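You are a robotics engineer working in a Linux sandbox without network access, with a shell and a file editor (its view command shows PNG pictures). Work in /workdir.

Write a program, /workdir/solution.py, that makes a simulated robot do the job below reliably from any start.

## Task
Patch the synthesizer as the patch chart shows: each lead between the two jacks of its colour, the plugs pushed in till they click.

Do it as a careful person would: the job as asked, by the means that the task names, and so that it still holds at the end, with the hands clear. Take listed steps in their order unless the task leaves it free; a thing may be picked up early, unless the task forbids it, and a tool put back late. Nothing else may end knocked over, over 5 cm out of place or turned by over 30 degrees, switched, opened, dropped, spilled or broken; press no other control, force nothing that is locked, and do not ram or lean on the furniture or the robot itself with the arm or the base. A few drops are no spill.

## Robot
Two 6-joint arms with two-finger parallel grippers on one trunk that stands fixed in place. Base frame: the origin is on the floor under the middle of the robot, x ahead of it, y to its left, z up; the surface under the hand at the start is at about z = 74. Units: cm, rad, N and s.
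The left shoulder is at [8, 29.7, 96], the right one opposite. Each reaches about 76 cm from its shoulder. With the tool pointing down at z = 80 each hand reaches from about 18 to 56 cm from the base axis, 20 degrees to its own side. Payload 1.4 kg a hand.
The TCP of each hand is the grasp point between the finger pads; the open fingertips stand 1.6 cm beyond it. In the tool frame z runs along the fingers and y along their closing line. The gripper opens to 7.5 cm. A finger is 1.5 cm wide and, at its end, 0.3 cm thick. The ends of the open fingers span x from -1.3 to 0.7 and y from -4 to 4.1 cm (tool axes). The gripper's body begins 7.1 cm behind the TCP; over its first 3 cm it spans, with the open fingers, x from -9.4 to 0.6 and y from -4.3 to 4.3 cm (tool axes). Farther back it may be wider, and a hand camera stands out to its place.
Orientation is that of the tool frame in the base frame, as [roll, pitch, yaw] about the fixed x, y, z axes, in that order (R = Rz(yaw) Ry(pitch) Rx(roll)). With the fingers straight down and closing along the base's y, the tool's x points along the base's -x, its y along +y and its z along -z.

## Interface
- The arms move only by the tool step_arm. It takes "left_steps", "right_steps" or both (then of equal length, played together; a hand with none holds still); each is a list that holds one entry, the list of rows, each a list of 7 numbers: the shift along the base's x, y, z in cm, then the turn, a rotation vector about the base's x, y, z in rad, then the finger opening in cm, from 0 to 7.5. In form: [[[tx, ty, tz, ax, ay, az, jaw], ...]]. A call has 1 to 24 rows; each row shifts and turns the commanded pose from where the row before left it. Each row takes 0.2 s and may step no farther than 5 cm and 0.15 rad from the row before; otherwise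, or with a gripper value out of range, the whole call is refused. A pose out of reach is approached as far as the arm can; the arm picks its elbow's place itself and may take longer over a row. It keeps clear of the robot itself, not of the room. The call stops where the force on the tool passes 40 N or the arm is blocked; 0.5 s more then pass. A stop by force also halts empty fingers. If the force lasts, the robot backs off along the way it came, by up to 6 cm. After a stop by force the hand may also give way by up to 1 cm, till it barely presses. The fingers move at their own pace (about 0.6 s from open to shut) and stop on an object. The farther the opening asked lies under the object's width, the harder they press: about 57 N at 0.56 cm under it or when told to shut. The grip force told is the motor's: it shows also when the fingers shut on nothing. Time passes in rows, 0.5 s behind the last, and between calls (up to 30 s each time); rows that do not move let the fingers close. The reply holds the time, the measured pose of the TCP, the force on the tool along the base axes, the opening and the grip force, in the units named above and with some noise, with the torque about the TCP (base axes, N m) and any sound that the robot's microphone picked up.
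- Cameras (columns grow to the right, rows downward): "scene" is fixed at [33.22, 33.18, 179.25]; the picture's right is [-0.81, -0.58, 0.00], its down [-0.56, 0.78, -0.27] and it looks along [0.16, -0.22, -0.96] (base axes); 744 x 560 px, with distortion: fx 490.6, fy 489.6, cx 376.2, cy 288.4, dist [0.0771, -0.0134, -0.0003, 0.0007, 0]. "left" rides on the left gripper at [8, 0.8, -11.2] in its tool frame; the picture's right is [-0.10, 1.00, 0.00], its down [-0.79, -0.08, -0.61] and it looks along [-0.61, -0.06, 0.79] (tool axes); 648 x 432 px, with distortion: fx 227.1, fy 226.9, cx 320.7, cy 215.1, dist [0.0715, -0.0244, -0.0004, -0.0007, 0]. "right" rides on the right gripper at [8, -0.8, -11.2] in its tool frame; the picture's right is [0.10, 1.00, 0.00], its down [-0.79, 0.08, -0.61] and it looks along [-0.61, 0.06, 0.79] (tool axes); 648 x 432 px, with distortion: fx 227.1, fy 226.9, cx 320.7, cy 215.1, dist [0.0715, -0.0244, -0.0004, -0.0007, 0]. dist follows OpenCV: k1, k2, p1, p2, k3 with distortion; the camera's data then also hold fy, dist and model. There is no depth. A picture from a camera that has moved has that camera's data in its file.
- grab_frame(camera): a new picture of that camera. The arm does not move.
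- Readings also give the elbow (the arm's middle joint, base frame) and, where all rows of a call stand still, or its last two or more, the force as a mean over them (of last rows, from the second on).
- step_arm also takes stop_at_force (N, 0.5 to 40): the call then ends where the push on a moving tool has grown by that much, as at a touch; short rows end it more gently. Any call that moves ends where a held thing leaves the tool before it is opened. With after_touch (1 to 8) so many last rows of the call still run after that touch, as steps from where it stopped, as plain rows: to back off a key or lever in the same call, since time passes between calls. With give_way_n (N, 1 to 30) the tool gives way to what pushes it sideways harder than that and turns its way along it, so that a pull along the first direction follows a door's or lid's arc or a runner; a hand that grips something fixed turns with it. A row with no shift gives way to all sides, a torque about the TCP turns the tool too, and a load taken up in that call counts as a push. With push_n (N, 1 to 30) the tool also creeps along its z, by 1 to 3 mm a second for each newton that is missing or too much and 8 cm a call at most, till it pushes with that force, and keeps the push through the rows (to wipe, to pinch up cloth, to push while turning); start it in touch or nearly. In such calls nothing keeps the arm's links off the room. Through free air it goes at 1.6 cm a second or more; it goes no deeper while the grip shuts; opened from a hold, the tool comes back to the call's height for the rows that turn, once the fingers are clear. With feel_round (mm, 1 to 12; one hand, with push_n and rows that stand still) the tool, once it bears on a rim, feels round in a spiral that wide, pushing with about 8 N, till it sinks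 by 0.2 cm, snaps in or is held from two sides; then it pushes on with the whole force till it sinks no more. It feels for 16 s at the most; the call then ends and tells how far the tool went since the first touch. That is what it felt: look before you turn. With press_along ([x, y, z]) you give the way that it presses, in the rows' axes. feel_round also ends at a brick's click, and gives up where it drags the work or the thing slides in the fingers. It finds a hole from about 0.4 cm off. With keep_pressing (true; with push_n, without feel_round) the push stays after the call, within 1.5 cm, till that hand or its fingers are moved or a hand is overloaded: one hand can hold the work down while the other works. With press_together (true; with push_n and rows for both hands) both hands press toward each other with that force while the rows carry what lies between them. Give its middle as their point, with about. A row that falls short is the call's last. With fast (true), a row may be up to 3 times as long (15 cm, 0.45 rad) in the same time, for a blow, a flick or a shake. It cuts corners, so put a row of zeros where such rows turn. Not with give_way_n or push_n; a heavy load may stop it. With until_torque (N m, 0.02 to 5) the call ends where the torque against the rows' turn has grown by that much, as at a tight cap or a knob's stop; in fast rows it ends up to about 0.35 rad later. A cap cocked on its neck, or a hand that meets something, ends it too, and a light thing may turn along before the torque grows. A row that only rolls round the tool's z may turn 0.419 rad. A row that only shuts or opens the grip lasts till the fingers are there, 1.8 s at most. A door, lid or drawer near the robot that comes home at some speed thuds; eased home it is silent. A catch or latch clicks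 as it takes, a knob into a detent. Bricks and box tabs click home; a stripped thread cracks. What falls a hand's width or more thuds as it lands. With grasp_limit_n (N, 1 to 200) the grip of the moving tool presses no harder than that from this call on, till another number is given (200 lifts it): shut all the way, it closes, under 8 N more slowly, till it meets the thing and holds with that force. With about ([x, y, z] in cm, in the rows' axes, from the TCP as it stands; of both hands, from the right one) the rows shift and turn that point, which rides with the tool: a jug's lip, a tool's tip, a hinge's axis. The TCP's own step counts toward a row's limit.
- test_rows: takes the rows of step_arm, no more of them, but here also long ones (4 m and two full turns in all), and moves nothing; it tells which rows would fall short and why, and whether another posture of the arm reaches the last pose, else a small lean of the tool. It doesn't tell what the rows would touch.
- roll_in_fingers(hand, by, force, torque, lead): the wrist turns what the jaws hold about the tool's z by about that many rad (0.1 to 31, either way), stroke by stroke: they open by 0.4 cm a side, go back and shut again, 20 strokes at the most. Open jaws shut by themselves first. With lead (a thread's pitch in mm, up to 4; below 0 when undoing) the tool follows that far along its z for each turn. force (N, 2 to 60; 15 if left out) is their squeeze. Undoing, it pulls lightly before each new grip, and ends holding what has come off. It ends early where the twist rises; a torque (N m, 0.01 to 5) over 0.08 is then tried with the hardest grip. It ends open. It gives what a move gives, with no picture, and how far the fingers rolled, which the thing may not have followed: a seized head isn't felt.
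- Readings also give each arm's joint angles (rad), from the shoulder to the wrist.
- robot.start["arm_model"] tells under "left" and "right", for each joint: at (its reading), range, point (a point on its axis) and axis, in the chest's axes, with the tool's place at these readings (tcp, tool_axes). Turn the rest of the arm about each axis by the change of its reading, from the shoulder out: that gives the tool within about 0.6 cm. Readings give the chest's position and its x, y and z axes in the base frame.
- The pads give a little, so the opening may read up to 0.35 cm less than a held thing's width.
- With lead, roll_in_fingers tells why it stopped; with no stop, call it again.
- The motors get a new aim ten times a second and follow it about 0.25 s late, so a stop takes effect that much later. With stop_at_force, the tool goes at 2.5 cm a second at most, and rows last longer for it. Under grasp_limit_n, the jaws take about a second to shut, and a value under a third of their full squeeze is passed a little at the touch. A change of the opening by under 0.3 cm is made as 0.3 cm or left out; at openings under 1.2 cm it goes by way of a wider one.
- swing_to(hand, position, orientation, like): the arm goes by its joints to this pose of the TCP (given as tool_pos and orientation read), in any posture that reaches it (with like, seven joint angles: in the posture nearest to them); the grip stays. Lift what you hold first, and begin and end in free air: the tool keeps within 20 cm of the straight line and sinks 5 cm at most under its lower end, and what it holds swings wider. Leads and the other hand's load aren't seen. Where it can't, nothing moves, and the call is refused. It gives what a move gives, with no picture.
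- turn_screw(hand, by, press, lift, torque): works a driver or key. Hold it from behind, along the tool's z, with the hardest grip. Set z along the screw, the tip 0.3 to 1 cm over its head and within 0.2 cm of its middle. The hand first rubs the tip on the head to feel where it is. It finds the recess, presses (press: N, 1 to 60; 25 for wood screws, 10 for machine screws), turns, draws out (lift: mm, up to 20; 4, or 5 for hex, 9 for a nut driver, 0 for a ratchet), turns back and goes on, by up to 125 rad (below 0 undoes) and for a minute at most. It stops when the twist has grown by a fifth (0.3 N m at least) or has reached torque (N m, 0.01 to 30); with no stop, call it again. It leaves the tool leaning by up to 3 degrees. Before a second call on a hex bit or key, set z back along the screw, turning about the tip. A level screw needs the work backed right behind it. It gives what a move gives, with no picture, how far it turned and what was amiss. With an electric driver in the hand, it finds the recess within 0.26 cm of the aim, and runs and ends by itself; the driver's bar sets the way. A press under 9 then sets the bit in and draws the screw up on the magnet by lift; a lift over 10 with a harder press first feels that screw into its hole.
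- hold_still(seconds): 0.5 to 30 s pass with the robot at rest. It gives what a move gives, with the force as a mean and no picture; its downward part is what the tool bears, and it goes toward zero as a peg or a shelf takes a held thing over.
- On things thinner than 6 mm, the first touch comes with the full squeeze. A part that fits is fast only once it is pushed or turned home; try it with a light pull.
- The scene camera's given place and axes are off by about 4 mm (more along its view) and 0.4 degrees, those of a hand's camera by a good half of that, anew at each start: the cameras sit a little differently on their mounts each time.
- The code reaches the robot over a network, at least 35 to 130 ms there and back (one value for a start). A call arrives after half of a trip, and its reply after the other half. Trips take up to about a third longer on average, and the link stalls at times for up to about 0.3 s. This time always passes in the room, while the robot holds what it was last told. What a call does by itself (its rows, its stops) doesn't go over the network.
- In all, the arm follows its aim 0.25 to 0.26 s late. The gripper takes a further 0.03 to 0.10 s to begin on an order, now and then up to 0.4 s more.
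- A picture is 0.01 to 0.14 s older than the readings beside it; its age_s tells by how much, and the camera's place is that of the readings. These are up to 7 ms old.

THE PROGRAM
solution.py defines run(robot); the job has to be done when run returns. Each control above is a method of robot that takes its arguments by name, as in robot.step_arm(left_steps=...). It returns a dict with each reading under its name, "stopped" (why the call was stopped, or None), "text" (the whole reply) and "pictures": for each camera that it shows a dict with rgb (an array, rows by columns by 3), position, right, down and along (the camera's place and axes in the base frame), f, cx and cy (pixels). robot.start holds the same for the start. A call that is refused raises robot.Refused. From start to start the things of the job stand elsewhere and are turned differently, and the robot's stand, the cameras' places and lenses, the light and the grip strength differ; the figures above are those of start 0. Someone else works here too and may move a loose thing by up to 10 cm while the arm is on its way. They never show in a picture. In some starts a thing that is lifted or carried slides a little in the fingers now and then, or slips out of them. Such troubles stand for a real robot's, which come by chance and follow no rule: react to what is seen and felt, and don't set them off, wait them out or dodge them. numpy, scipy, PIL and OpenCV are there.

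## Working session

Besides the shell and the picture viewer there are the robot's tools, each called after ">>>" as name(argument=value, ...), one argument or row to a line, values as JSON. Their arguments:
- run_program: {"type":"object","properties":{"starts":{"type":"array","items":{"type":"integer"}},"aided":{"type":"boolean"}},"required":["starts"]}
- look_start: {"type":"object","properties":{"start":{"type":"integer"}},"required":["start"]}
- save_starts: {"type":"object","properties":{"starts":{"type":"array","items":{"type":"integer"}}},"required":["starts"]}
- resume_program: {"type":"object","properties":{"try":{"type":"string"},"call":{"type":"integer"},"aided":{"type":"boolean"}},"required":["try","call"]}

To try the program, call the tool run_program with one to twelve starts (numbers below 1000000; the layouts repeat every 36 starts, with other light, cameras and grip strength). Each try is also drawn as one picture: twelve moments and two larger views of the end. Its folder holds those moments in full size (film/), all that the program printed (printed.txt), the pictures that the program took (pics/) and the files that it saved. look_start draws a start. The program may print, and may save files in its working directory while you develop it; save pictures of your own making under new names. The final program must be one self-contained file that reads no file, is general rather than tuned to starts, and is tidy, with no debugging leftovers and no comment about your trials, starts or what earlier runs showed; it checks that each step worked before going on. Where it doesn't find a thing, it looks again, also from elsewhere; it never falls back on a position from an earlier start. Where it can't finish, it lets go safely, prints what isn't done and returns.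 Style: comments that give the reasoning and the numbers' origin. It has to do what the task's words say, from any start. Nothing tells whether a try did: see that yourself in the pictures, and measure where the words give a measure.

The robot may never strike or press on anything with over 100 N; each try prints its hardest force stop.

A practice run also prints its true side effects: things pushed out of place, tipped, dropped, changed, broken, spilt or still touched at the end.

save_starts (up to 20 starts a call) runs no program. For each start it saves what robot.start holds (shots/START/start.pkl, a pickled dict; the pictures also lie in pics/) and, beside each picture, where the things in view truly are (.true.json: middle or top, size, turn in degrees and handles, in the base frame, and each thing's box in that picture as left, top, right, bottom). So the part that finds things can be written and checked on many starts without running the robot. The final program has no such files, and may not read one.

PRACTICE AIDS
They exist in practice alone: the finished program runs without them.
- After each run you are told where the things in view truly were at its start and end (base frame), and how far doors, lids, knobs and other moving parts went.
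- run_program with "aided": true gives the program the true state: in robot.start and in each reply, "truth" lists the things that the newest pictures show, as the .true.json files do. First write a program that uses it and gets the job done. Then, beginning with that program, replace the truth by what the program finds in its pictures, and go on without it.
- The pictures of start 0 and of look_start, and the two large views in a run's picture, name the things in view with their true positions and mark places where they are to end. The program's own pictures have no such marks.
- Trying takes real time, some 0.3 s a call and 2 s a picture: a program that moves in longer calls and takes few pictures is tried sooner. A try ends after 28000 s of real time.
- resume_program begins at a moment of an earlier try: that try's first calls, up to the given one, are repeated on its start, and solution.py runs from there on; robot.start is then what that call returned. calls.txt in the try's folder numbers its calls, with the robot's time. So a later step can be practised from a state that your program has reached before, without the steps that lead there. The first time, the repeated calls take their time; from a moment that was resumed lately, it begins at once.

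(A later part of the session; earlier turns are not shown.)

```bash
cd /workdir && cat src/c_*.py src/d_*.py
```

```text
# ---------------------------------------------------------------- plugs in pictures
# Measured on close pictures: a pin 3 cm long and 0.6 thick, a barrel 3 cm long and 1.4 thick,
# then a tapered sleeve of 1.2 cm.

PIN_LENGTH, TO_MIDDLE, BARREL_RADIUS = 3.0, 4.5, 0.7

# Each lead's chroma (red against green, yellow against blue, in log units) beside the table's.
HUES = {'red': (0.67, 0.46), 'orange': (0.40, 0.74), 'yellow': (0.12, 0.87), 'green': (-0.39, 0.17),
        'blue': (-0.23, -0.60), 'purple': (0.27, -0.37), 'pink': (0.33, 0.02), 'white': (0.03, 0.04)}
TO_TONES = np.array([[1, 1, 1], [1, -1, 0], [1, 1, -2]]) / np.array([[3], [2 ** .5], [6 ** .5]])


class Plug:
    """A plug by the middle of its barrel and the way that its pin points."""

    def __init__(self, middle, way):
        self.middle, self.way = np.asarray(middle, float), unit(way)

    @property
    def tip(self):
        return self.middle + TO_MIDDLE * self.way

    def under(self, pose):
        return Plug(pose.at(self.middle), pose.R @ self.way)

    def frame(self, side):
        """Origin at the tip, z along the pin, y as near as may be to `side`."""
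        x = unit(np.cross(side, self.way))
        return Pose(self.tip, np.array([x, np.cross(self.way, x), self.way]).T)


def tones(rgb):
    """Log brightness and chroma."""
    return cv2.transform(np.log(rgb.astype(np.float32) + 10), TO_TONES)


def hue_of(chroma):
    return min(HUES, key=lambda name: norm(chroma - HUES[name]))


def likeness(tone, colour, ground, strict):
    """From 0 to 1, how much pixels look like the lead; ground is the tone of what lies behind."""
    chroma, hue = tone[..., 1:], np.array(HUES[colour], np.float32)
    if colour == 'white':
        pale = np.clip(2 - np.linalg.norm(chroma - hue, axis=-1) / (0.13 if strict else 0.2), 0, 1)
        return pale * np.clip((tone[..., 0] - ground) / 0.25, 0, 1)
    along = chroma @ hue / (hue @ hue)
    aside = np.abs(chroma @ np.array([-hue[1], hue[0]]) / (hue @ hue)) / np.maximum(along, 0.1)
    return np.clip(along / 0.3 - 1, 0, 1) * np.clip(2 - aside / (0.25 if strict else 0.45), 0, 1)


def probe_weights():
    """Points of a plug's outline and inside as mixes of the pixels of three places on its axis
    (0.3, 3 and 6 cm from the tip) and of steps of 1 cm aside, ahead and ahead as foreshortened."""
    def mix(s, aside=0., ahead=0., bulge=0., place=1.):
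        t = (s - 0.3) / 2.7 if s < 3 else (s - 3) / 3
        share = [1 - t, t, 0] if s < 3 else [0, 1 - t, t]
        return np.outer([place, aside, ahead, bulge], share).ravel()

    rim = [(0.3, 0, 0.3, 0, 0, 1)] * 2    # from the tip, aside, ahead, bulge, normal aside, normal ahead
    for k in (1, -1):
        rim += [(0.3, 0.21 * k, 0.21, 0, 0.7 * k, 0.7)]
        rim += [(s, 0.3 * k, 0, 0, k, 0) for s in (0.5, 1., 1.5, 2.1)]
        rim += [(3., a * k, 0, (0.49 - a * a) ** .5, 0.2 * k, 1) for a in (0.42, 0.52)]
        rim += [(s, 0.7 * k, 0, 0, k, 0) for s in (3.2, 3.6, 4.1, 4.6, 5.2, 5.8)]
        rim += [(6., a * k, 0, -(0.49 - a * a) ** .5, 0.2 * k, -1) for a in (0.52, 0.58)]
        rim += [(7., 0.32 * k, 0, 0, k, 0)]
    fill = [(s, a, 1) for s in (3.3, 4.1, 4.9, 5.7) for a in (-0.45, 0, 0.45)] + [(6.7, 0, 1), (7.3, 0, 1)]
    fill += [(s, a, -1) for s in (3.3, 4.5, 5.7) for a in (-1.05, 1.05)]
    fill += [(s, 0, -2) for s in (0.6, 1.2, 1.8)] + [(7.2, a, -1) for a in (-0.7, 0.7)]
    return (np.array([r[0] for r in rim]), np.array([mix(*r[:4]) for r in rim]),
            np.array([mix(r[0], r[4], r[5], place=0) for r in rim]),
            np.array([f[0] for f in fill]), np.array([mix(*f[:2]) for f in fill]), np.array([f[2] for f in fill]))


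RIM_AT, RIM, RIM_NORMAL, FILL_AT, FILL, FILL_SIGN = probe_weights()


def probe(image, uv):
    uv = np.clip(uv, -9, 9999).astype(np.float32)
    return cv2.remap(image, uv[..., 0], uv[..., 1], cv2.INTER_LINEAR, borderMode=cv2.BORDER_REPLICATE)


class Sight:
    """Rates poses of a plug on one picture, by the edges along its outline and by its colour."""
    rim = fill = slice(None)    # the probes in use
    full_edge = 0.7             # the contrast from which an edge counts in full

    def __init__(self, view, colour, near, strict=False):
        self.view = view
        self.scale = view.f[0] / max(view.pose.local(near)[2], 3)
        self.tone = tones(cv2.GaussianBlur(view.rgb, (0, 0), 0.6)) - np.float32([0, *view.grey])
        self.sharp = self.tone * np.float32([1, 1.3, 1.3])
        self.soft = cv2.GaussianBlur(self.sharp, (0, 0), max(0.6, 0.12 * self.scale))
        ring = near + 3 * np.array([view.pose.R @ level(a) for a in np.arange(0, 6.2, 0.1)])
        self.around = probe(self.tone, view.pixel(ring[None]))[0]
        self.like = likeness(self.tone, colour, np.percentile(self.around[:, 0], 60), strict).astype(np.float32)

    def anchors(self, middles, ways):
        axis = middles[:, None] + ways[:, None] * (TO_MIDDLE - np.array([0.3, 3., 6.]))[:, None]
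        ray = unit(axis - self.view.pose.p)
        aside = unit(np.cross(ways[:, None], ray))
        at, right, ahead = self.view.pixel(np.stack([axis, axis + 0.5 * aside, axis + 0.5 * np.cross(ray, aside)]))
        slant = np.abs((ray * ways[:, None]).sum(-1, keepdims=True))
        return np.concatenate([at, 2 * (right - at), 2 * (ahead - at), 2 * (ahead - at) * slant], 1)

    def edges(self, anchors, fine):
        reach = max(0.9 / self.scale, 0.07) if fine else max(1.2 / self.scale, 0.2)
        image = self.sharp if fine else self.soft
        inner, outer = (probe(image, (RIM + k * reach * RIM_NORMAL)[self.rim] @ anchors) for k in (-1, 1))
        return np.sqrt(0.7 * np.minimum(np.linalg.norm(inner - outer, axis=-1) / self.full_edge, 1))

    def rate(self, middles, ways, fine=True):
        anchors, sign = self.anchors(middles, ways), FILL_SIGN[self.fill]
        colour = probe(self.like, FILL[self.fill] @ anchors) @ (sign / (sign > 0).sum())
        return self.edges(anchors, fine).mean(1) + 0.5 * colour

    def chroma(self, plug):
        uv = FILL[FILL_SIGN > 0] @ self.anchors(plug.middle[None], plug.way[None])
        return np.median(probe(self.tone, uv)[0, :, 1:], 0)


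class HeldSight(Sight):
    """For a plug between fingers; `shown` is the stretch, in cm from its tip, that they leave free."""

    def __init__(self, view, colour, near, shown):
        super().__init__(view, colour, near)
        self.rim = (RIM_AT >= shown[0]) & (RIM_AT <= shown[1])
        self.fill = (FILL_AT >= shown[0]) & (FILL_AT <= shown[1])
        self.own = self.like
        if colour == 'white':
            # Its shaded side is a grey with faint edges: lighter than the fingers, unlike the wall.
            light = self.around[:, 0] > np.percentile(self.around[:, 0], 70) - 0.4
            apart = self.tone - np.median(self.around[light], 0)
            self.own, self.full_edge = np.clip(apart[..., 0] / 0.2 + 4.5, 0, 1), 0.25
            self.like = self.own * np.clip(np.linalg.norm(apart * np.float32([1, 2, 2]), axis=-1) / 0.15 - 0.3, 0, 1)

    def edges(self, anchors, fine):
        """The barrel's edges count only with its colour inside them, lest they cling to a finger's."""
        own = probe(self.own, (RIM - (0.15 if fine else 0.2) * RIM_NORMAL)[self.rim] @ anchors)
        return super().edges(anchors, fine) * np.where(RIM_AT[self.rim] < PIN_LENGTH, 1, 0.2 + 0.8 * own)


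def doubts(shift, lean, shift_axes=np.eye(3), lean_axes=np.eye(3)):
    """Standard deviations of a plug's middle (cm) and of its way (rad) along the columns of the axes."""
    return np.block([[shift_axes * shift, np.zeros((3, 3))], [np.zeros((3, 3)), lean_axes * lean]])


def ray_axes(view, point):
    """Axes of which the third runs from the camera to the point."""
    return Plug(point, point - view.pose.p).frame(view.pose.R[:, 0]).R


def fit_plug(sights, guess, doubt, tries=5000):
    """The plug's pose that suits all sights and the guess best, and its mean rating. Many poses
    are drawn round the guess; the best are then mixed, which follows the long ridge in depth."""
    rng = np.random.default_rng(0)

    def poses(z):
        x = z @ doubt.T
        return guess.middle + x[:, :3], unit(guess.way + x[:, 3:])

    def merit(z, fine):
        return sum(sight.rate(*poses(z), fine) for sight in sights) - 0.006 * (z ** 2).sum(1)

    z = rng.normal(size=(tries, 6)) * 1.2
    jitter = np.array([0.3] * 3 + [0.1] * 3) / np.maximum(np.linalg.norm(doubt, axis=0), [0.3] * 3 + [0.1] * 3)
    for k in range(16):
        best = z[np.argsort(-merit(z, k > 4))[:40 if k < 6 else 20]]
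        a, b, c = best[rng.integers(len(best), size=(3, 400))]
        z = np.vstack([best, a + (b - c) * rng.uniform(0, 0.9, (400, 1))
                       + rng.normal(size=(400, 6)) * jitter * 0.75 ** k])
    middle, way = poses(best[:5].mean(0, keepdims=True))
    return Plug(middle[0], way[0]), float(np.mean([sight.rate(middle, way)[0] for sight in sights]))


# ---------------------------------------------------------------- the chart
# Chart frame: origin amid the card's lower edge, x up the card, y to the left. As measured on
# rectified pictures, the card is 30 by 42 cm, leans at 60 degrees and draws the jacks as discs
# of 2 cm, 6.52 by 4.45 cm apart.

CARD_TOP, CARD_HALF, CARD_LEAN = 30., 21., rad(60)


def disc_place(jack):
    return np.array([17.1 + 4.45 * (1 - jack[1]), 6.52 * (2.5 - jack[0]), 0.])


def chart_drawing(scale):
    """The card without its colours: a grey field in columns, the discs' rims and holes, the key."""
    k = 20
    image = np.full((int((CARD_TOP + 2) * k), int((2 * CARD_HALF + 2) * k)), 125, np.uint8)

    def box(x0, x1, y0, y1, grey):
        cv2.rectangle(image, px(x0, y0), px(x1, y1), grey, -1)

    def px(x, y):
        return int(round((CARD_HALF + 1 - y) * k - .5)), int(round((CARD_TOP + 1 - x) * k - .5))

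    box(0, CARD_TOP, -CARD_HALF, CARD_HALF, 200)
    box(27.6, 29.4, -7.8, 19.6, 110)
    box(8.9, 27.1, -19.7, 19.7, 160)
    for x in (1.7, 3.6, 5.45, 7.3):
        for y in (18.85, -1.25):
            box(x - 0.7, x + 0.7, y - 1, y + 1, 100)
            box(x - 0.45, x + 0.45, y - 15, y - 1.5, 120)
    for col, row in GRID:
        x, y, _ = disc_place((col, row))
        word = 0.3 * len(LABELS[row][col])
        cv2.circle(image, px(x, y), k, 100, -1)
        cv2.circle(image, px(x, y), int(0.35 * k), 40, -1)
        box(x - 1.95, x - 1.3, y - word, y + word, 110)
        if row == 0:
            box(24.9, 26.1, y - 2.1, y + 2.1, 100)
    return cv2.resize(image, None, fx=scale / k, fy=scale / k, interpolation=cv2.INTER_AREA)


def search_chart(view, panel):
    """The chart behind the synthesizer: correlation and pose."""
    grey = cv2.GaussianBlur(cv2.cvtColor(view.rgb, cv2.COLOR_RGB2GRAY), (0, 0), 0.7)

    def trial(foot, yaw, scale, template):
        frame = Pose(foot, rot_z(yaw) @ rot_y(-CARD_LEAN))
        image = view.plan(frame, (CARD_TOP + 3.5, CARD_HALF + 21), (CARD_TOP + 7, 2 * CARD_HALF + 42), scale, grey)
        score, row, col = best_match(detail(image, 0.6, 1.5 * scale), template)
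        return score, yaw, Pose(frame.at([2.5 - row / scale, 20 - col / scale, 0]), frame.R)

    template = detail(chart_drawing(2), 0.7, 3)
    best = max((trial([x, panel.p[1], TABLE], yaw, 2, template) for x in np.arange(panel.p[0] + 10, 82, 2)
                for yaw in rad(np.arange(-32, 33, 4))), key=lambda found: found[0])
    template = detail(chart_drawing(4), 0.8, 6)
    for step in (1, 0.5, 0.25):
        _, yaw, pose = best
        best = max((trial([pose.p[0] + dx * step, pose.p[1], TABLE], yaw + rad(dy) * step, 4, template)
                    for dx in (-1, 0, 1) for dy in (-2, 0, 2)), key=lambda found: found[0])
    return best[0], best[2]


def read_chart(view, chart):
    """{colour: its two jacks}, or None unless each colour on the card marks just two discs."""
    tone = tones(view.rgb)
    ring = np.array([0.62 * level(a) for a in np.arange(16) * np.pi / 8])
    marked = {}
    for jack in GRID:
        uv = view.pixel(chart.at(disc_place(jack) + np.vstack([ring, 2.6 * ring])))
        if not view.inside(uv).all():
            return None
        inner, outer = probe(tone, uv[None])[0].reshape(2, -1, 3)
        # The grey field round a disc is its white balance; unused discs are grey, too.
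        disc = np.median(inner, 0) - np.percentile(outer, [70, 50, 50], axis=0).diagonal()
        colour = hue_of(disc[1:] + HUES['white'])
        if colour != 'white' or disc[0] > 0.045:
            marked.setdefault(colour, []).append(jack)
    return marked if marked and all(len(jacks) == 2 for jacks in marked.values()) else None


# ---------------------------------------------------------------- leads on the table

LYING = TABLE + BARREL_RADIUS


def table_chroma(view, panel):
    """The chroma of the bare table beside the synthesizer: the camera's white balance."""
    x, y = np.mgrid[-14:16:0.5, -30:30:0.5]
    beside = (np.abs(y) > HALF + 1) | (x < NEAR - 1)
    uv = view.pixel(panel.at(np.stack([x[beside], y[beside], np.full(beside.sum(), TABLE - PANEL_Z)], -1)))
    tone = probe(tones(cv2.GaussianBlur(view.rgb, (0, 0), 1)), uv[view.inside(uv)][None])[0]
    tone = tone[tone[:, 0] > np.percentile(tone[:, 0], 60) - 0.5]    # not the fingers, not the floor
    return np.median(tone[:, 1:], 0)


def finger_corners(jaw, side):
    """One finger's corners in the tool frame, from the robot's description and its outline in pictures."""
    return np.array([[x, side * (jaw / 2 + y), z] for z, thick, wide in ((1.6, 0.3, -0.5), (-6.4, 3., -9.4))
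                     for x in (0.65, wide) for y in (0, thick)])


def outlines(view, panel, chart):
    """A mask of the pixels that the synthesizer, the chart and the camera's own gripper take up."""
    mask = np.zeros(view.rgb.shape[:2], np.uint8)
    bodies = [panel.at([[x, y, z] for x in (NEAR, FAR) for y in (-HALF, HALF) for z in (0, TABLE - PANEL_Z)]),
              chart.at([[x, y * (CARD_HALF + 1.5), 0] for x in (-1, CARD_TOP + 1) for y in (-1, 1)])]
    if view.hand:
        plate = [[x, y, z] for x in (0.6, -9.4) for y in (-5, 5) for z in (-6.4, -12)]
        bodies += [view.tool.at(part) for part in (finger_corners(view.jaw, 1), finger_corners(view.jaw, -1), plate)]
    for corners in bodies:
        edges = np.array([a + (b - a) * t for a in corners for b in corners for t in (0, 0.17, 0.33, 0.5)])
        edges = edges[view.pose.local(edges)[:, 2] > 3]
        if len(edges):
            cv2.fillConvexPoly(mask, cv2.convexHull(np.int32(view.pixel(edges))), 1)
    return mask


def lying_plugs(view, colour, centre, size, hidden, height=LYING):
    """Plugs of that colour that lie level within a square round the centre: (rating, plug), best first."""
    scale, corner = 4, centre[:2] + size / 2
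    ground = Pose([0, 0, height], np.eye(3))
    soft = cv2.GaussianBlur(view.rgb, (0, 0), 0.6)
    tone = tones(view.plan(ground, corner, (size, size), scale, soft)) - np.float32([0, *view.grey])
    around = cv2.medianBlur(np.uint8(np.clip(tone * 40 + [0, 128, 128], 0, 255)), 21)
    around = (around.astype(np.float32) - np.float32([0, 128, 128])) / 40
    like = likeness(tone, colour, around[..., 0], True).astype(np.float32)
    blob = cv2.GaussianBlur(like, (0, 0), 0.45 * scale) - cv2.GaussianBlur(like, (0, 0), 1.5 * scale)
    blob *= view.plan(ground, corner, (size, size), scale, 1 - hidden)
    rows, cols = np.nonzero((blob == cv2.dilate(blob, np.ones((7, 7)))) & (blob > 0.25))
    found = []
    for k in np.argsort(-blob[rows, cols])[:10]:
        spot = np.r_[corner - (np.array([rows[k], cols[k]]) + .5) / scale, height]
        if any(norm(spot - plug.middle) < 1.9 for _, plug in found):
            continue
        sight = Sight(view, colour, spot, strict=True)
        ways = np.repeat([level(a) for a in np.arange(32) * np.pi / 16], 9, 0)
        middles = spot + ways * np.tile(np.linspace(-1.6, 1.6, 9), 32)[:, None]
        rough = sight.rate(middles, ways, False)
        if rough.max() < 0.6:
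            continue
        first = np.argmax(rough)
        opposite = np.argmax(rough - 9 * (ways @ ways[first] > -0.8))
        plug, rating = max((fit_plug([sight], Plug(middles[n], ways[n]), doubts([0.4, 0.4, 0], [0.2, 0.2, 0]), 300)
                            for n in (first, opposite)), key=lambda fit: fit[1])
        # A plug has one even ground on both sides; floorboards and cardboard have a colour, the table none.
        aside = np.cross(UP, plug.way)
        beside = np.array([[plug.middle + plug.way * a + aside * b for a in range(-2, 6) for b in (-1.5, 1.5)]])
        apart = np.abs(probe(sight.tone, view.pixel(beside))[0] - around[rows[k], cols[k]]) / [0.35, 0.12, 0.12]
        rating -= 0.5 * (apart.max(1) > 1).mean() + np.clip(norm(around[rows[k], cols[k], 1:]) - 0.15, 0, 0.2)
        ends = view.pixel(np.array([plug.middle + plug.way * a for a in (-2.5, 0, 3)]))
        if hue_of(sight.chroma(plug)) == colour and view.inside(ends).all() and not probe(hidden, ends[None]).any():
            found.append((rating, plug))
    return sorted(found, key=lambda pair: -pair[0])
```

```bash
cd /workdir && cat src/e_*.py src/f_*.py src/g_*.py
```

```text
# ---------------------------------------------------------------- the robot

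class Trouble(Exception):
    """A step did not work; the caller sorts things out and tries again."""


class Hand:
    def __init__(self, name, start):
        self.name = name
        self.offsets = np.zeros(6)    # true joint angles minus those read
        self.read(start)
        self.command = self.reading
        self.jaw = 7.5
        self.given_mount = self.reading.inverse() * View(start['pictures'][name]).pose
        self.mount = self.given_mount
        self.drift = SAME             # what is left of the pose's error, as last seen on the panel
        self.plug = None              # the held plug, in the tool frame
        self.hold = None              # how it is held: 'across', 'pin' or 'barrel'

    def read(self, reply):
        n = self.name
        self.reading = Pose(reply[n + '_tool_pos'],
                            Rotation.from_euler('xyz', reply[n + '_orientation']).as_matrix())
        self.width = reply[n + '_grip_width']
        self.force = np.array(reply.get(n + '_mean force', reply[n + '_ft_force']), float)

    def true(self, reading):
        return forward(self.name, joints(self.name, reading) + self.offsets)[0]

    def angles(self, pose, within_limits=False):
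        q = joints(self.name, pose) - self.offsets
        return np.clip(q, LIMITS[:, 0] + 0.01, LIMITS[:, 1] - 0.01) if within_limits else q

    def leeway(self, pose):
        return leeway(self.angles(pose))

    @property
    def pose(self):
        return self.true(self.reading)

    @property
    def aim(self):
        return self.true(self.command)


def pace(rows, gently):
    """Each row's share of a way, less at the start and the stop."""
    t = (np.arange(rows) + .5) / rows
    speed = np.sin(np.pi * t) ** 2 if gently else np.minimum(1, 4.5 * np.minimum(t, 1 - t))
    return speed / speed.sum()


class Rig:
    """Moves the hands by their true poses and takes pictures with their true camera poses."""

    def __init__(self, robot):
        self.robot = robot
        self.hands = {name: Hand(name, robot.start) for name in SIDE}
        self.scene_pose = View(robot.start['pictures']['scene']).pose
        self.grey = dict.fromkeys(robot.start['pictures'], (0., 0.1))    # each camera's white balance
        self.heard = ''

    def note(self, reply):
        for hand in self.hands.values():
            hand.read(reply)
        self.heard = str(reply.get('heard', ''))
        self.short = any('out of reach' in key for key in reply)
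        self.stopped = reply['stopped']
        return reply

    def send(self, paths, **options):
        """Plays true poses, one a row, for one or both hands. True if all rows were played."""
        count = len(next(iter(paths.values())))
        for first in range(0, count, 24):
            steps = {}
            for hand, path in paths.items():
                rows = []
                for pose in path[first:first + 24]:
                    command = forward(hand.name, hand.angles(pose, True))[0]
                    step = hand.command.to(command)
                    step *= min(1, 4.95 / max(norm(step[:3]), 1e-9), 0.148 / max(norm(step[3:]), 1e-9))
                    hand.command = hand.command.nudged(step)
                    rows.append([*map(float, step), float(hand.jaw)])
                steps[hand.name + '_steps'] = [rows]
            self.note(self.robot.step_arm(**steps, **options))
            cut = bool(self.stopped or self.short)
            for hand in paths:
                if cut or norm(hand.command.p - hand.reading.p) > 1.5 and 'push_n' not in options:
                    hand.command = hand.reading
            if cut:
                return False
        return True

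    def move(self, goals, speed=20., straight=True, gently=False, bows=None, **options):
        """Goes to the goals {hand: pose} at a mean speed in cm/s, on straight lines or by the joints,
        bowed aside by bows {hand: shift}. Gently, each call starts and stops smoothly and lasts
        three swings of a hanging plug."""
        ways = {hand: self.way(hand, hand.aim, goal, straight, (bows or {}).get(hand, np.zeros(3)))
                for hand, goal in goals.items()}
        peak, rows = 2. if gently else 1.3, 1
        for way in ways.values():
            poses = [way(t) for t in np.linspace(0, 1, 9)]
            steps = np.array([a.to(b) for a, b in zip(poses, poses[1:])])
            length, swing = 8 * np.linalg.norm(steps.reshape(-1, 2, 3), axis=2).max(0)
            rows = max(rows, int(np.ceil(max(length / (0.2 * speed), peak * length / 4.8, peak * swing / 0.14))))
        calls = -(-rows // 24)
        rows = max(-(-rows // calls), 18 if gently else 1)
        shares = np.cumsum(pace(rows, gently))
        return all(self.send({hand: [way((k + t) / calls) for t in shares] for hand, way in ways.items()},
                             **options) for k in range(calls))

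    def go(self, goals, **options):
        if not self.move(goals, **options):
            raise Trouble(f'a move fell short ({self.stopped or "out of reach"})')

    @staticmethod
    def way(hand, start, goal, straight, bow):
        """The pose at each share of the way: on a line where the arm can follow it, else by the joints."""
        if hand.leeway(goal) < 0.01:
            raise Trouble(f'the {hand.name} hand cannot reach {np.round(goal.p)}')
        step = start.to(goal)
        a, b = joints(hand.name, start), joints(hand.name, goal)

        def line(t):
            return start.nudged(step * t).shifted(4 * t * (1 - t) * bow)

        def arc(t):
            pose = forward(hand.name, a + (b - a) * t)[0].shifted(4 * t * (1 - t) * bow)
            return forward(hand.name, hand.angles(pose, True) + hand.offsets)[0]

        if straight and all(hand.leeway(line(t)) > 0.01 for t in np.linspace(0.1, 0.9, 9)):
            return line
        return arc

    def settle(self, hand, goal, within=0.12, tries=2):
        """Friction leaves the hand short of its aim: aims beyond by what is missing."""
        for _ in range(tries):
            error = hand.pose.to(goal)
            if norm(error[:3]) < within:
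                break
            self.send({hand: [hand.aim.nudged(0.8 * error)]})

    def grip(self, hand, jaw):
        hand.jaw = jaw
        self.send({hand: [hand.aim] * 2})

    def press(self, hand, force, rows):
        """Pushes straight down; the robot then leaves its aim below the hand, by 1 cm for 15 N."""
        self.send({hand: [hand.aim] * rows}, push_n=force, press_along=[0, 0, -1])
        if not self.stopped:
            hand.command = hand.command.shifted((hand.reading.p[2] - hand.command.p[2] - force / 15) * UP)

    def wait(self, seconds):
        self.note(self.robot.hold_still(seconds=float(np.clip(seconds, 0.5, 30))))

    def look(self, hand=None):
        name = hand.name if hand else 'scene'
        view = View(self.robot.grab_frame(camera=name)['pictures'][name])
        view.grey = self.grey[name]
        if hand is None:
            return view.moved(self.scene_pose)
        view.hand, view.jaw = hand, hand.width
        view.reading = view.pose * hand.given_mount.inverse()
        view.tool = hand.true(view.reading)
        return view.moved(view.tool * hand.mount)


# ---------------------------------------------------------------- calibration

def calibrate(rig, panel, sightings):
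    """Fits the joints' zero errors, the cameras' mounts and the synthesizer's place to sightings
    (view, points, pixels) of its jacks. Gives the panel's pose and each sighting's misfit in pixels."""
    # The doubts are those that the robot's description gives for joints and cameras.
    arm = np.r_[rad([1.5, 1, 1, 3.5, 3.5, 3.5]), [0.2] * 3, [rad(0.25)] * 3]
    doubt = np.r_[arm, arm, [0.4, 0.4, 0.8], [rad(0.4)] * 3, [3, 3, 0.1, 0.15]]
    scene = View(rig.robot.start['pictures']['scene']).pose
    hands = list(rig.hands.values())
    angles = [joints(v.hand.name, v.reading) if v.hand else None for v, _, _ in sightings]
    yaw = np.arctan2(panel.R[1, 0], panel.R[0, 0])

    def unpack(z):
        x = z * doubt
        arms = {h: (x[12 * k:12 * k + 6], h.given_mount.nudged(x[12 * k + 6:12 * k + 12]))
                for k, h in enumerate(hands)}
        return arms, scene.nudged(x[24:30]), panel_pose(panel.p[0] + x[30], panel.p[1] + x[31],
                                                        yaw + x[32], PANEL_Z + x[33])

    def errors(z):
        arms, scene_pose, place = unpack(z)
        for (view, points, pixels), q in zip(sightings, angles):
            pose = scene_pose
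            if q is not None:
                offsets, mount = arms[view.hand]
                pose = forward(view.hand.name, q + offsets)[0] * mount
            yield view.moved(pose).pixel(place.at(points)) - pixels

    def misfit(z):
        # The play of the joints, about 1 mm, shifts all jacks of a picture alike: 1 pixel.
        parts = [np.r_[((e - e.mean(0)) / 0.6).ravel(), e.mean(0) / (0.8 if q is not None else 0.2)]
                 for e, q in zip(errors(z), angles)]
        return np.concatenate(parts + [z])

    z = least_squares(misfit, np.zeros(len(doubt)), loss='soft_l1', f_scale=2., max_nfev=25).x
    arms, rig.scene_pose, place = unpack(z)
    for hand in hands:
        hand.offsets, hand.mount = arms[hand]
    return place, [float(np.sqrt((e ** 2).sum(1).mean())) for e in errors(z)]


def viewpoint(hand, target, heading, lean, distance):
    """A tool pose whose camera has the target amid the part of its picture that the gripper leaves
    free, as near as the arm can get to the wished lean and distance."""
    for more in range(0, 12):
        R = tool(bearing(hand.name, target) + heading * (1 - more / 14), rad(lean + 3 * more))
        pose = placed(R, hand.mount.p, target - R @ unit([-0.27, 0, 1]) * (distance + 0.7 * more))
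        if hand.leeway(pose) > 0.1 and min(pose.p[2], pose.at(hand.mount.p)[2]) > PANEL_Z + 7:
            return pose
    return None


def parking(hand):
    s = SIDE[hand.name]
    return Pose([12, 50 * s, 100], tool(s * rad(60), rad(15)))


def lookout(hand, x, y, lean):
    """A pose from which the hand's camera, about 40 cm up, overlooks the table."""
    p = np.array([x, y * SIDE[hand.name], 102.])
    poses = [Pose(p, tool(0.3 * bearing(hand.name, p), rad(lean + more))) for more in range(0, 30, 3)]
    return next((pose for pose in poses if hand.leeway(pose) > 0.1), poses[-1])


def park(rig, *hands):
    away = {hand: parking(hand) for hand in hands or rig.hands.values() if norm(hand.aim.p - parking(hand).p) > 2}
    if away:
        rig.move(away, speed=30, straight=False, bows={hand: max(0, 112 - hand.aim.p[2]) * 0.6 * UP for hand in away})


def find_synthesizer(rig):
    """Its rough pose, from the scene camera or else from the hands' cameras."""
    park(rig)
    score, panel = search_panel(rig.look())
    for hand in rig.hands.values():
        for lean in (5, 20):
            if score < 0.55:
                rig.move({hand: lookout(hand, 34, 8, lean)}, straight=False)
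                score, panel = max((score, panel), search_panel(rig.look(hand)), key=lambda found: found[0])
        park(rig)
    if score < 0.35:
        raise Trouble('the synthesizer is not to be seen')
    return panel


def survey(rig):
    """Finds the synthesizer and calibrates the arms and the cameras on its jacks."""
    panel = find_synthesizer(rig)
    scene = rig.look()
    seen = fit_panel(scene, panel, (1., 0.005))
    sightings = [(scene,) + seen[1:]] if whole(seen) else []
    rig.grey['scene'] = table_chroma(scene, panel)
    for hand in rig.hands.values():
        taken = 0
        for heading, lean, distance in ((0, 5, 33), (0, 25, 22), (0.8, 15, 27), (0.5, 50, 30),
                                        (-0.5, 50, 30), (-0.8, 15, 27)):
            pose = viewpoint(hand, panel.at([1.5, 0, 0]), heading * SIDE[hand.name], lean, distance)
            if pose is None:
                continue
            rig.move({hand: pose}, speed=30, straight=False)
            view = rig.look(hand)
            seen = fit_panel(view if taken else aim_roughly(view, panel), panel, (2., 0.1))
            if whole(seen) or taken and seen and len(seen[1]) >= 8:
                if not taken:
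                    rig.grey[hand.name] = table_chroma(seen[0], panel)
                sightings.append((view,) + seen[1:])
                taken += 1
                panel, misfits = calibrate(rig, panel, sightings)
        park(rig)
        if taken < 3:
            raise Trouble(f'the {hand.name} camera does not make out the jacks')
    log('misfits', np.round(misfits, 1), [len(s[1]) for s in sightings])
    if max(misfits) > 3:
        raise Trouble('the sightings of the synthesizer disagree')
    return panel


# ---------------------------------------------------------------- grips and places
# A lying plug can only be gripped across, and so it can't be pushed in between its neighbours.
# The hands therefore regrip in the air: while one lets a plug hang by the cable, the other catches
# it by the pin and holds it out, and the first takes it by the barrel, from behind.

Y = np.array([0., 1., 0.])
STATION_X, STATION_Y, STATION_Z = 45., 10., 117.    # a hanging plug's middle, in both arms' reach
CABLE, CABLE_BEND = 27.5, 1.2                       # as measured on hanging leads
SWING_DECAY = 8.                                    # s for a swing to shrink to 1/e
# Two places in the catching pose's frame for a close stereo pair: aside, and on the way in.
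CATCH_STANDS = {name: np.array([[-3, 8. * side, -6], [-3, 0, -6]]) for name, side in SIDE.items()}


def by_tip(tip, way):
    return Plug(np.asarray(tip) - TO_MIDDLE * unit(way), way)


def pin_grip(slant=rad(27)):
    """The pin's end between the pads; slanted, the barrel stands clear of the widening fingers."""
    return by_tip([0.1, 0, -0.1], [np.cos(slant), 0, -np.sin(slant)])


def barrel_grip(lean):
    """The barrel's rear in the fingertips. At a lean of 25 degrees the hand is equally narrow
    before and behind the upright plug, and the fingertips end 0.7 cm above the panel."""
    way = np.array([np.sin(lean), 0, np.cos(lean)])
    return by_tip([-0.55, 0, 0] + 5.4 * way, way)


def flat(plug):
    """A plug in the tool frame as the shut pads must hold it: midway between them."""
    return Plug(plug.middle * (1 - Y), plug.way * (1 - Y))


def pivot_doubts(plug, axes):
    """A plug that is held by its pin may have been swivelled by its cable, about the fingers' y."""
    doubt, swivel = doubts([0.5, 0.35, 0.5], [0, 0.04, 0], axes, axes), 0.35 * np.cross(axes[:, 1], plug.way)
    doubt[:, 3] = np.r_[-4 * swivel, swivel]
    return doubt


def hanging(plug):
    """Where the other plug's middle hangs when this one is held."""
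    rise = np.arcsin(np.clip(-plug.way[2], -1, 1))
    end = plug.middle - 2.7 * plug.way
    drop = CABLE - CABLE_BEND * (rise + np.pi / 2 + np.cos(rise)) + 2.7
    return end - 2. * plug.way * [1, 1, 0] - drop * UP


def first_reachable(hand, poses, leeway=0.06):
    return next((pose for pose in poses if hand.leeway(pose) > leeway), None) or max(poses, key=hand.leeway)


def offering(hand, twist):
    """The pose in which the hand lets the free plug hang at the station. A cable that would leave
    the held plug upward could fall to any side, so the hand then rolls it toward the middle."""
    spot = np.array([STATION_X, STATION_Y * SIDE[hand.name], STATION_Z])
    poses = []
    for share in (1, 0.7, 0.4, 0):
        R = tool(bearing(hand.name, spot) + share * twist, rad(112))
        if hand.hold != 'barrel' and hand.plug.way[0] > 0:
            R = R @ rot_z(SIDE[hand.name] * rad(90))
        poses.append(Pose(spot - hanging(hand.plug.under(Pose(np.zeros(3), R))), R))
    return first_reachable(hand, poses)


def facing(hand, point, distance, heading, lean=84):
    """The hand's camera looks at the point past the fingers: nearly level, so that the wall is
    behind it, or from higher up where the wrist cannot bend so far."""
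    camera = hand.mount.p + distance * unit([-0.2, 0, 1])
    return first_reachable(hand, [placed(tool(heading, rad(less)), camera, point) for less in range(lean, 20, -6)])


def plan_catch(hand, plug):
    """The pose that takes a hanging plug by its pin. A bent cable may tilt the plug by 50 degrees;
    the hand follows by its roll, and comes from a side where it need not lean far."""
    plans = []
    for slant in range(2, 43, 5):
        for aside in range(-75, 76, 15):
            side = level(bearing(hand.name, plug.middle) + rad(90 + aside))
            pose = plug.frame(side) * pin_grip(rad(slant)).frame(Y).inverse()
            lean = np.degrees(angle(pose.R[:, 2], -UP))
            if min(hand.leeway(pose * Pose(at, np.eye(3))) for at in (np.zeros(3), *CATCH_STANDS[hand.name])) > 0.08:
                plans.append((((slant - 27) / 10) ** 2 + (aside / 40) ** 2 + ((lean - 105) / 30) ** 2, pose))
    if not plans:
        raise Trouble('the plug hangs out of reach')
    return min(plans, key=lambda plan: plan[0])[1]


def handover(taker, holder, place, grip, held):
    """Poses of both hands for passing the holder's plug to the taker near a place. The hands are
    level and some 120 degrees apart, where their fingers clear each other by about 1 cm."""
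    plans = []
    for out, inward in ((0, 0), (2, 2), (4, 4), (-4, 4), (-6, 8)):
        for swing in rad([0, 12, -12, 24, -24]):
            spot = place + [out, -inward * np.clip(place[1] / 15, -1, 1), 0]
            ahead = (bearing('left', spot) + bearing('right', spot)) / 2 + swing
            taking = Pose(spot, tool(ahead - SIDE[taker.name] * rad(60), rad(80)))
            frame = grip.under(taking).frame(taking.R[:, 1])
            poses = [frame * Pose(np.zeros(3), rot_z(a)) * held.frame(Y).inverse() for a in rad(np.arange(0, 360, 3))]
            giving = min((pose for pose in poses if pose.R[:, 2] @ taking.R[:, 1] * SIDE[holder.name] < 0),
                         key=lambda pose: abs(pose.R[2, 2]))
            room = min(hand.leeway(pose.shifted(-back * pose.R[:, 2]))
                       for hand, pose in ((taker, taking), (holder, giving)) for back in (0, 6))
            if room > 0.12:
                return taking, giving
            plans.append((room, taking, giving))
    return max(plans, key=lambda plan: plan[0])[1:]


def beside(hand, point, height):
    """Where a hand waits with the second plug: clear of the other hand, within the cable's length."""
    p = np.r_[(point + 15 * unit(SIDE[hand.name] * Y - level(bearing(hand.name, point))))[:2], height]
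    lean = np.clip(2 * norm((p - shoulder(hand.name))[:2]) - 20, 25, 55)
    return first_reachable(hand, [Pose(p, tool(bearing(hand.name, p), rad(lean + more)))
                                  for more in sorted(range(-45, 50, 5), key=abs)])


def upright(hand, plug, tip, heading=None):
    """The pose that stands the held plug upright with its tip there; at the end of the arm's
    reach the plug may lean a little."""
    heading = bearing(hand.name, tip) if heading is None else heading
    lean = np.arctan2(plug.way[0], plug.way[2])
    return first_reachable(hand, [placed(tool(heading, lean + rad(more)), plug.tip, tip) for more in range(16)], 0.2)


def needed_lean(hand, points):
    """The least lean from 25 degrees on at which the hand reaches 5 cm above all these jacks."""
    for lean in rad(np.arange(25, 60)):
        if all(hand.leeway(placed(tool(bearing(hand.name, p), lean), barrel_grip(lean).tip, p + 5 * UP)) > 0.35
               for p in points):
            break
    return lean


def hand_points(jaw):
    """Points on the gripper's outside, in the tool frame: fingers, plate, motor and camera."""
    corners = [finger_corners(jaw, side) for side in (1, -1)]
    fingers = [c[:4] + (c[4:] - c[:4]) * t for c in corners for t in (0, 0.15, 0.3, 0.5, 0.75, 1)]
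    plate = [[x, y, -8.6] for x in (0.6, -4.4, -9.4) for y in (-4.3, 0, 4.3)]
    motor = [[-4.4 + 3.3 * np.cos(a), 3.3 * np.sin(a), z] for a in np.arange(6) for z in (-13, -19)]
    camera = [[x, y, z] for x in (4, 7.2, 10.2) for y in (-2, 2) for z in (-10.6, -13.6)]
    return np.vstack(fingers + [plate, motor, camera])


def box_distance(points, low, high):
    return np.linalg.norm(np.maximum(np.maximum(low - points, points - high), 0), axis=-1).min()


def room_for(points, panel, chart, seated):
    """How far the points are from the synthesizer with its knobs and plugs, and from the chart."""
    local = panel.local(points)
    return min([box_distance(local, [NEAR, -HALF, -6], [FAR, HALF, 0]),
                box_distance(local, [8.5, -13, 0], [FAR, 13, 2.5]),
                box_distance(chart.local(points), [0, -CARD_HALF, -12], [CARD_TOP, CARD_HALF, 0.5])]
               + [box_distance(local - jack_place(jack), [-1, -1, 0], [1, 1, 6]) for jack in seated])


def pick_choices():
    """(cost, skew, lean, its direction from the bearing), cheapest first. A skew between the fingers
    and the plug turns the plug as they shut; a lean gives reach, at about 4 mm a degree."""
    leans = [(0, 0)] + [(lean, aside) for lean in range(5, 46, 5) for aside in (0, -30, 30, -60, 60)]
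    return sorted((((skew / 22) ** 2 + (lean / 20) ** 2, rad(skew), rad(lean), rad(aside))
                   for skew in range(-40, 41, 10) for lean, aside in leans), key=lambda choice: choice[0])


PICK_CHOICES = pick_choices()
PICK_JAW, PICK_BACK = 2.8, 8.


def plan_pick(hand, plug, room):
    """The best grip across a lying plug's barrel: cost and pose; room(points) tells their clearance."""
    points = hand_points(PICK_JAW)
    along = np.arctan2(plug.way[1], plug.way[0])
    for cost, skew, lean, aside in PICK_CHOICES:
        for flip in (np.pi, 0):
            R = turn(np.cross(level(bearing(hand.name, plug.middle) + aside), UP) * lean) @ tool(along + flip + skew, 0)
            pose = placed(R, [0, 0, 1.05], plug.middle)
            # The lowest fingertip comes down to the surface that the plug lies on, no farther.
            under = plug.middle[2] - BARREL_RADIUS - pose.at(hand_points(1.4))[:, 2].min()
            pose = pose.shifted(R[:, 2] * min(under, 0.1) / R[2, 2] * (under > 0))
            if min(hand.leeway(pose), hand.leeway(pose.shifted(-PICK_BACK * R[:, 2]))) < 0.1:
                continue
            body = pose.at(points)
            if body[points[:, 2] < -2, 2].min() > TABLE + 1.5 and room(body) > 1.2:
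                return cost, pose
    return np.inf, None
```

```bash
cd /workdir && sed -n 1,270p src/h_*.py
```

```text
# ---------------------------------------------------------------- the job

ON_BARREL, ON_PIN = (1.05, 1.5), (0.25, 0.7)    # openings read with a barrel or a pin in the fingers
SURE = 0.88                                     # plugs rate 0.95 or more, look-alikes less than this
HELD = 0.85                                     # the same for a plug between fingers
# Where the tip is set down, outward and to the left of the jack's middle; the hole draws it in from 0.2 cm.
PECKS = [(0, 0), (0, 0), (-0.2, 0), (0.2, 0), (0, 0.2), (0, -0.2), (-0.45, 0), (0.45, 0)]


def made_out(colour, rating):
    """For a plug that is known to be near. The white one has only its outline to go by."""
    return rating > (0.42 if colour == 'white' else 0.65)


def between(value, limits):
    return limits[0] < value < limits[1]


class Job:
    def __init__(self, rig):
        self.rig = rig
        self.hands = list(rig.hands.values())
        self.panel = self.chart = None
        self.patch = {}     # colour: its two jacks
        self.seated = {}    # jack: the colour of the plug that has clicked into it
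        self.searches = self.troubles = 0
        self.doubted = False    # whether the plug to be pushed in has to be measured again

    def other(self, hand):
        return self.rig.hands[OTHER[hand.name]]

    def spot(self, jack):
        return self.panel.at(jack_place(jack))

    def lean_for(self, hand, colour):
        return needed_lean(hand, [self.spot(jack) for jack in self.patch[colour]])

    def inserters(self, colour):
        """The hands that reach both jacks without leaning far, else the one that leans less."""
        leans = {hand: self.lean_for(hand, colour) for hand in self.hands}
        return [hand for hand in self.hands if leans[hand] <= max(rad(33), min(leans.values()))]

    def release(self, hand, jaw):
        self.rig.grip(hand, jaw)
        hand.plug = hand.hold = None

    def check_holds(self):
        if any(hand.hold and hand.width < ON_PIN[0] for hand in self.hands):
            raise Trouble('a plug has slipped out of the fingers')

    def back_off(self, hand, distance):
        self.rig.go({hand: hand.aim.shifted(-distance * hand.aim.R[:, 2])}, speed=12)

    # ------------------------------------------------------------ the chart

    def read_patch(self):
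        for x, z, lean in ((-2, 28, 45), (-6, 30, 50), (2, 26, 55)):
            for hand in sorted(self.hands, key=lambda hand: -SIDE[hand.name] * self.panel.p[1]):
                pose = Pose(self.panel.p + [x, 0, z], tool(0, rad(lean)))
                if hand.leeway(pose) < 0.05:
                    continue
                self.rig.move({hand: pose}, speed=30, straight=False)
                view = self.rig.look(hand)
                park(self.rig)
                score, self.chart = search_chart(view, self.panel)
                patch = read_chart(view, self.chart) if score > 0.4 else None
                if patch:
                    return patch
        raise Trouble('the chart cannot be read')

    # ------------------------------------------------------------ picking a lead up

    def lying(self, view, colour, centre, size):
        found = lying_plugs(view, colour, centre, size, outlines(view, self.panel, self.chart))
        log('lying', colour, [(round(r, 2), p.middle) for r, p in found[:4]])
        return [plug for rating, plug in found if rating > SURE]

    def best_pick(self, plugs, hands, preferred):
        def room(points):
            return room_for(points, self.panel, self.chart, self.seated)

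        plans = [(*plan_pick(hand, plug, room), hand, plug) for hand in hands for plug in plugs]
        plans = [plan for plan in plans if plan[1]]
        return min(plans, key=lambda plan: plan[0] + 1.5 * (plan[2] not in preferred))[1:] if plans else None

    def search_lead(self, colour):
        """A plan for picking the lead up, from the scene camera or else from the hands' cameras."""
        stands = [None] + [(hand, *at) for at in ((32, 24, 0), (42, 24, 18), (36, 6, 5)) for hand in self.hands]
        for k in range(len(stands)):
            stand = stands[(k + self.searches) % len(stands)]
            park(self.rig, *[hand for hand in self.hands if not stand or hand is not stand[0]])
            if stand:
                self.rig.go({stand[0]: lookout(*stand)}, speed=30, straight=False)
            plugs = self.lying(self.rig.look(stand and stand[0]), colour, np.array([46, self.panel.p[1]]), 90)
            plan = self.best_pick(plugs, self.hands, self.inserters(colour))
            if plan:
                self.searches += k + 1    # should this come to nothing, the next search begins elsewhere
                return plan
        raise Trouble('no plug is to be seen within reach')

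    def pick(self, colour):
        """Takes a plug off the table, across its barrel, and lifts the lead clear."""
        rig = self.rig
        pose, hand, plug = self.search_lead(colour)
        park(rig, self.other(hand))
        hand.jaw = PICK_JAW
        above = pose.shifted(-PICK_BACK * pose.R[:, 2])
        rig.go({hand: above}, straight=False, bows={hand: 12 * UP})
        for _ in range(4):
            plugs = self.lying(rig.look(hand), colour, plug.middle, 28)
            same = [seen for seen in plugs if norm(seen.middle - plug.middle) < 2]
            plan = self.best_pick(same, [hand], []) or self.best_pick(plugs, [hand], [])
            if not plan:
                raise Trouble('the plug is not where it was seen')
            pose, _, plug = plan
            change, above = above.to(pose.shifted(-PICK_BACK * pose.R[:, 2])), pose.shifted(-PICK_BACK * pose.R[:, 2])
            if norm(change[:3]) < 2.5 and norm(change[3:]) < 0.45:
                break
            rig.go({hand: above}, speed=12)
        near = pose.shifted(-2.5 * pose.R[:, 2])
        rig.go({hand: near}, speed=10)
        rig.settle(hand, near, 0.2)
        rig.go({hand: hand.aim.shifted(pose.p - hand.pose.p)}, speed=4)
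        rig.grip(hand, 0)
        log('picked', hand.width, hand.pose.local(plug.middle))
        if not between(hand.width, ON_BARREL):
            self.release(hand, PICK_JAW)
            raise Trouble('the fingers missed the barrel')
        hand.plug, hand.hold = flat(plug.under(hand.pose.inverse())), 'across'
        self.searches = 0
        self.back_off(hand, 4)

    def lift(self, hand):
        """Straight up, till the free plug is above the patched cables."""
        heading = bearing(hand.name, hand.pose.p)
        out = np.clip(norm((hand.pose.p - shoulder(hand.name))[:2]), 36, 58)
        self.rig.go({hand: Pose(shoulder(hand.name) + out * level(heading) + 34 * UP, tool(heading, rad(95)))})

    # ------------------------------------------------------------ regripping in the air

    def locate(self, views, colour, guess, doubt, tries=5000):
        plug, rating = fit_plug([Sight(view, colour, guess.middle) for view in views], guess, doubt, tries)
        log('locate', round(rating, 2), plug.tip, plug.way)
        trace(views, [(plug, rating)] * len(views), guess)
        if not made_out(colour, rating):
            raise Trouble('the hanging plug is not to be seen')
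        return plug

    def await_rest(self, hand, colour, plug):
        """Waits till the hanging plug swings by no more than a millimetre or two; gives a picture of it."""
        for _ in range(4):
            views = []
            for _ in range(3):
                views.append(self.rig.look(hand))
                time.sleep(0.25)    # a swing takes about a second
            places = np.array([self.locate([view], colour, plug, doubts([1.2, 1.2, 0], [0, 0, 0]), 1500).middle
                               for view in views])
            swing = np.linalg.norm(places - places.mean(0), axis=1).max()
            log('swing', swing)
            if swing < 0.15:
                return views[-1]
            self.rig.wait(SWING_DECAY * np.log(swing / 0.1))
            if swing < 0.5:
                break
        return self.rig.look(hand)

    def catch(self, holder, colour):
        """The other hand catches the plug that hangs from the holder, by its pin."""
        rig, hand = self.rig, self.other(holder)
        # After a miss the holder turns and the catcher looks from another height.
        twist, lean = ((0, 84), (0.7, 100), (-0.7, 110))[self.troubles % 3]
        pose = offering(holder, twist)
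        plug = Plug(hanging(holder.plug.under(pose)) + 2.5 * UP, -UP)    # a kinked cable hangs higher
        headings = bearing(hand.name, plug.middle) + SIDE[hand.name] * np.array([0.25, -0.6])
        hand.jaw = 5
        if holder.pose.p[2] < 120:
            self.lift(holder)
        rig.go({holder: pose, hand: facing(hand, plug.middle, 27, headings[0], lean)}, gently=True)
        views = [rig.look(hand)]
        rig.go({hand: facing(hand, plug.middle, 27, headings[1], lean)}, straight=False)
        views.append(rig.look(hand))
        plug = self.locate(views, colour, plug, doubts([2.5, 2.5, 2], [0.35, 0.35, 0]), 20000)
        # Those views give the tilt. The arm's errors cancel only in views from near the grip.
        pose = plan_catch(hand, plug)
        stands = [pose * Pose(at, np.eye(3)) for at in CATCH_STANDS[hand.name]]
        rig.go({hand: stands[0]}, speed=15)
        views = [self.await_rest(hand, colour, plug)]
        rig.go({hand: stands[1]}, speed=10)
        views.append(rig.look(hand))
        seen = self.locate(views, colour, plug, doubts([0.8, 0.8, 0.6], [0.04, 0.04, 0.04]))
        log('moved', (seen.tip - plug.tip) @ pose.R, 'lean', np.degrees(angle(pose.R[:, 2], -UP)))
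        pose = pose.shifted(seen.tip - plug.tip)
        rig.go({hand: pose}, speed=6)
        rig.settle(hand, pose, 0.2)
        held = flat(seen.under(hand.pose.inverse()))
        rig.grip(hand, 0)
        log('caught', hand.width)
        if not between(hand.width, ON_PIN):
            self.release(hand, 5)
            self.back_off(hand, 7)
            raise Trouble('the fingers missed the pin')
        hand.plug, hand.hold = held, 'pin'

    def passing_place(self, taker, colour):
        """High up, where the free plug hangs clear, or above the plug that is in its jack."""
        for jack in self.patch[colour]:
            if jack in self.seated:
                return np.array([max(self.spot(jack)[0], 39), self.spot(jack)[1], PANEL_Z + 21])
        return np.array([41, 3 * SIDE[taker.name], 125.])

    def let_go(self, hand, colour):
        """Lowers the hand's plug to where it will hang from the other hand, and lets it go there."""
        holder = self.other(hand)
        grip = barrel_grip(self.lean_for(hand, colour))
        giving = handover(hand, holder, self.passing_place(hand, colour), grip, holder.plug)[1]
        spot = hanging(holder.plug.under(giving)) + 4 * UP
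        heading = bearing(hand.name, spot)
        self.rig.go({holder: giving, hand: placed(tool(heading, rad(75)), hand.plug.middle, spot - level(heading))},
                    bows={hand: -13 * level(heading)})
        self.release(hand, 4)
        self.rig.go({hand: hand.aim.shifted(-9 * level(heading) + 2 * UP)})

    def take(self, hand, colour):
        """Takes the plug that the other hand holds by the pin: by its barrel, from behind."""
        rig, holder = self.rig, self.other(hand)
        grip = barrel_grip(self.lean_for(hand, colour))
        hand.jaw = 3.4
        for _ in range(2):
            pose, giving = handover(hand, holder, self.passing_place(hand, colour), grip, holder.plug)
            plug = holder.plug.under(giving)
            # From straight behind the cable hides the plug in part, so the first look is from the side.
            heading = np.arctan2(plug.way[1], plug.way[0]) + SIDE[hand.name] * rad(35)
            rig.go({hand: facing(hand, plug.middle, 23, heading), holder: giving})
            guess = holder.plug.under(holder.pose)
            sights = [HeldSight(rig.look(hand), colour, guess.middle, (2.5, 8))]
            plug = self.offered(sights, guess, holder)
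            if angle(plug.way, guess.way) < rad(16):
                break
            holder.plug = flat(plug.under(holder.pose.inverse()))
        side = pose.R[:, 1]
        pose = plug.frame(side) * grip.frame(Y).inverse()
        rig.go({hand: pose.shifted(-5 * plug.way)}, speed=12, bows={hand: -2 * plug.way})
        sights.append(HeldSight(rig.look(hand), colour, guess.middle, (2.5, 8)))
        plug = self.offered(sights, guess, holder)
        pose = plug.frame(side) * grip.frame(Y).inverse()
        rig.go({hand: pose}, speed=5)
        rig.settle(hand, pose, 0.12)
        held = flat(plug.under(hand.pose.inverse()))
        rig.grip(hand, 0)
        log('taken', hand.width, held.tip, held.way, grip.tip)
        if not between(hand.width, ON_BARREL):
            self.release(hand, 3.4)
            self.back_off(hand, 6)
            raise Trouble('the fingers missed the barrel')
        hand.plug, hand.hold, self.doubted = held, 'barrel', False
        self.release(holder, 3)
        self.back_off(holder, 8)
        self.follow_slide(hand, colour, rig.look(hand))

    def offered(self, sights, guess, holder):
        plug, rating = fit_plug(sights, guess, pivot_doubts(guess, holder.pose.R), 8000)
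        log('in holder', round(rating, 2), holder.pose.local(plug.middle), holder.plug.middle, plug.way @ holder.pose.R, holder.plug.way)
        trace([sights[-1].view], [(plug, rating)], guess)
        if rating < HELD:
            raise Trouble('the offered plug is not to be seen')
        return plug

    def follow_slide(self, hand, colour, view):
```

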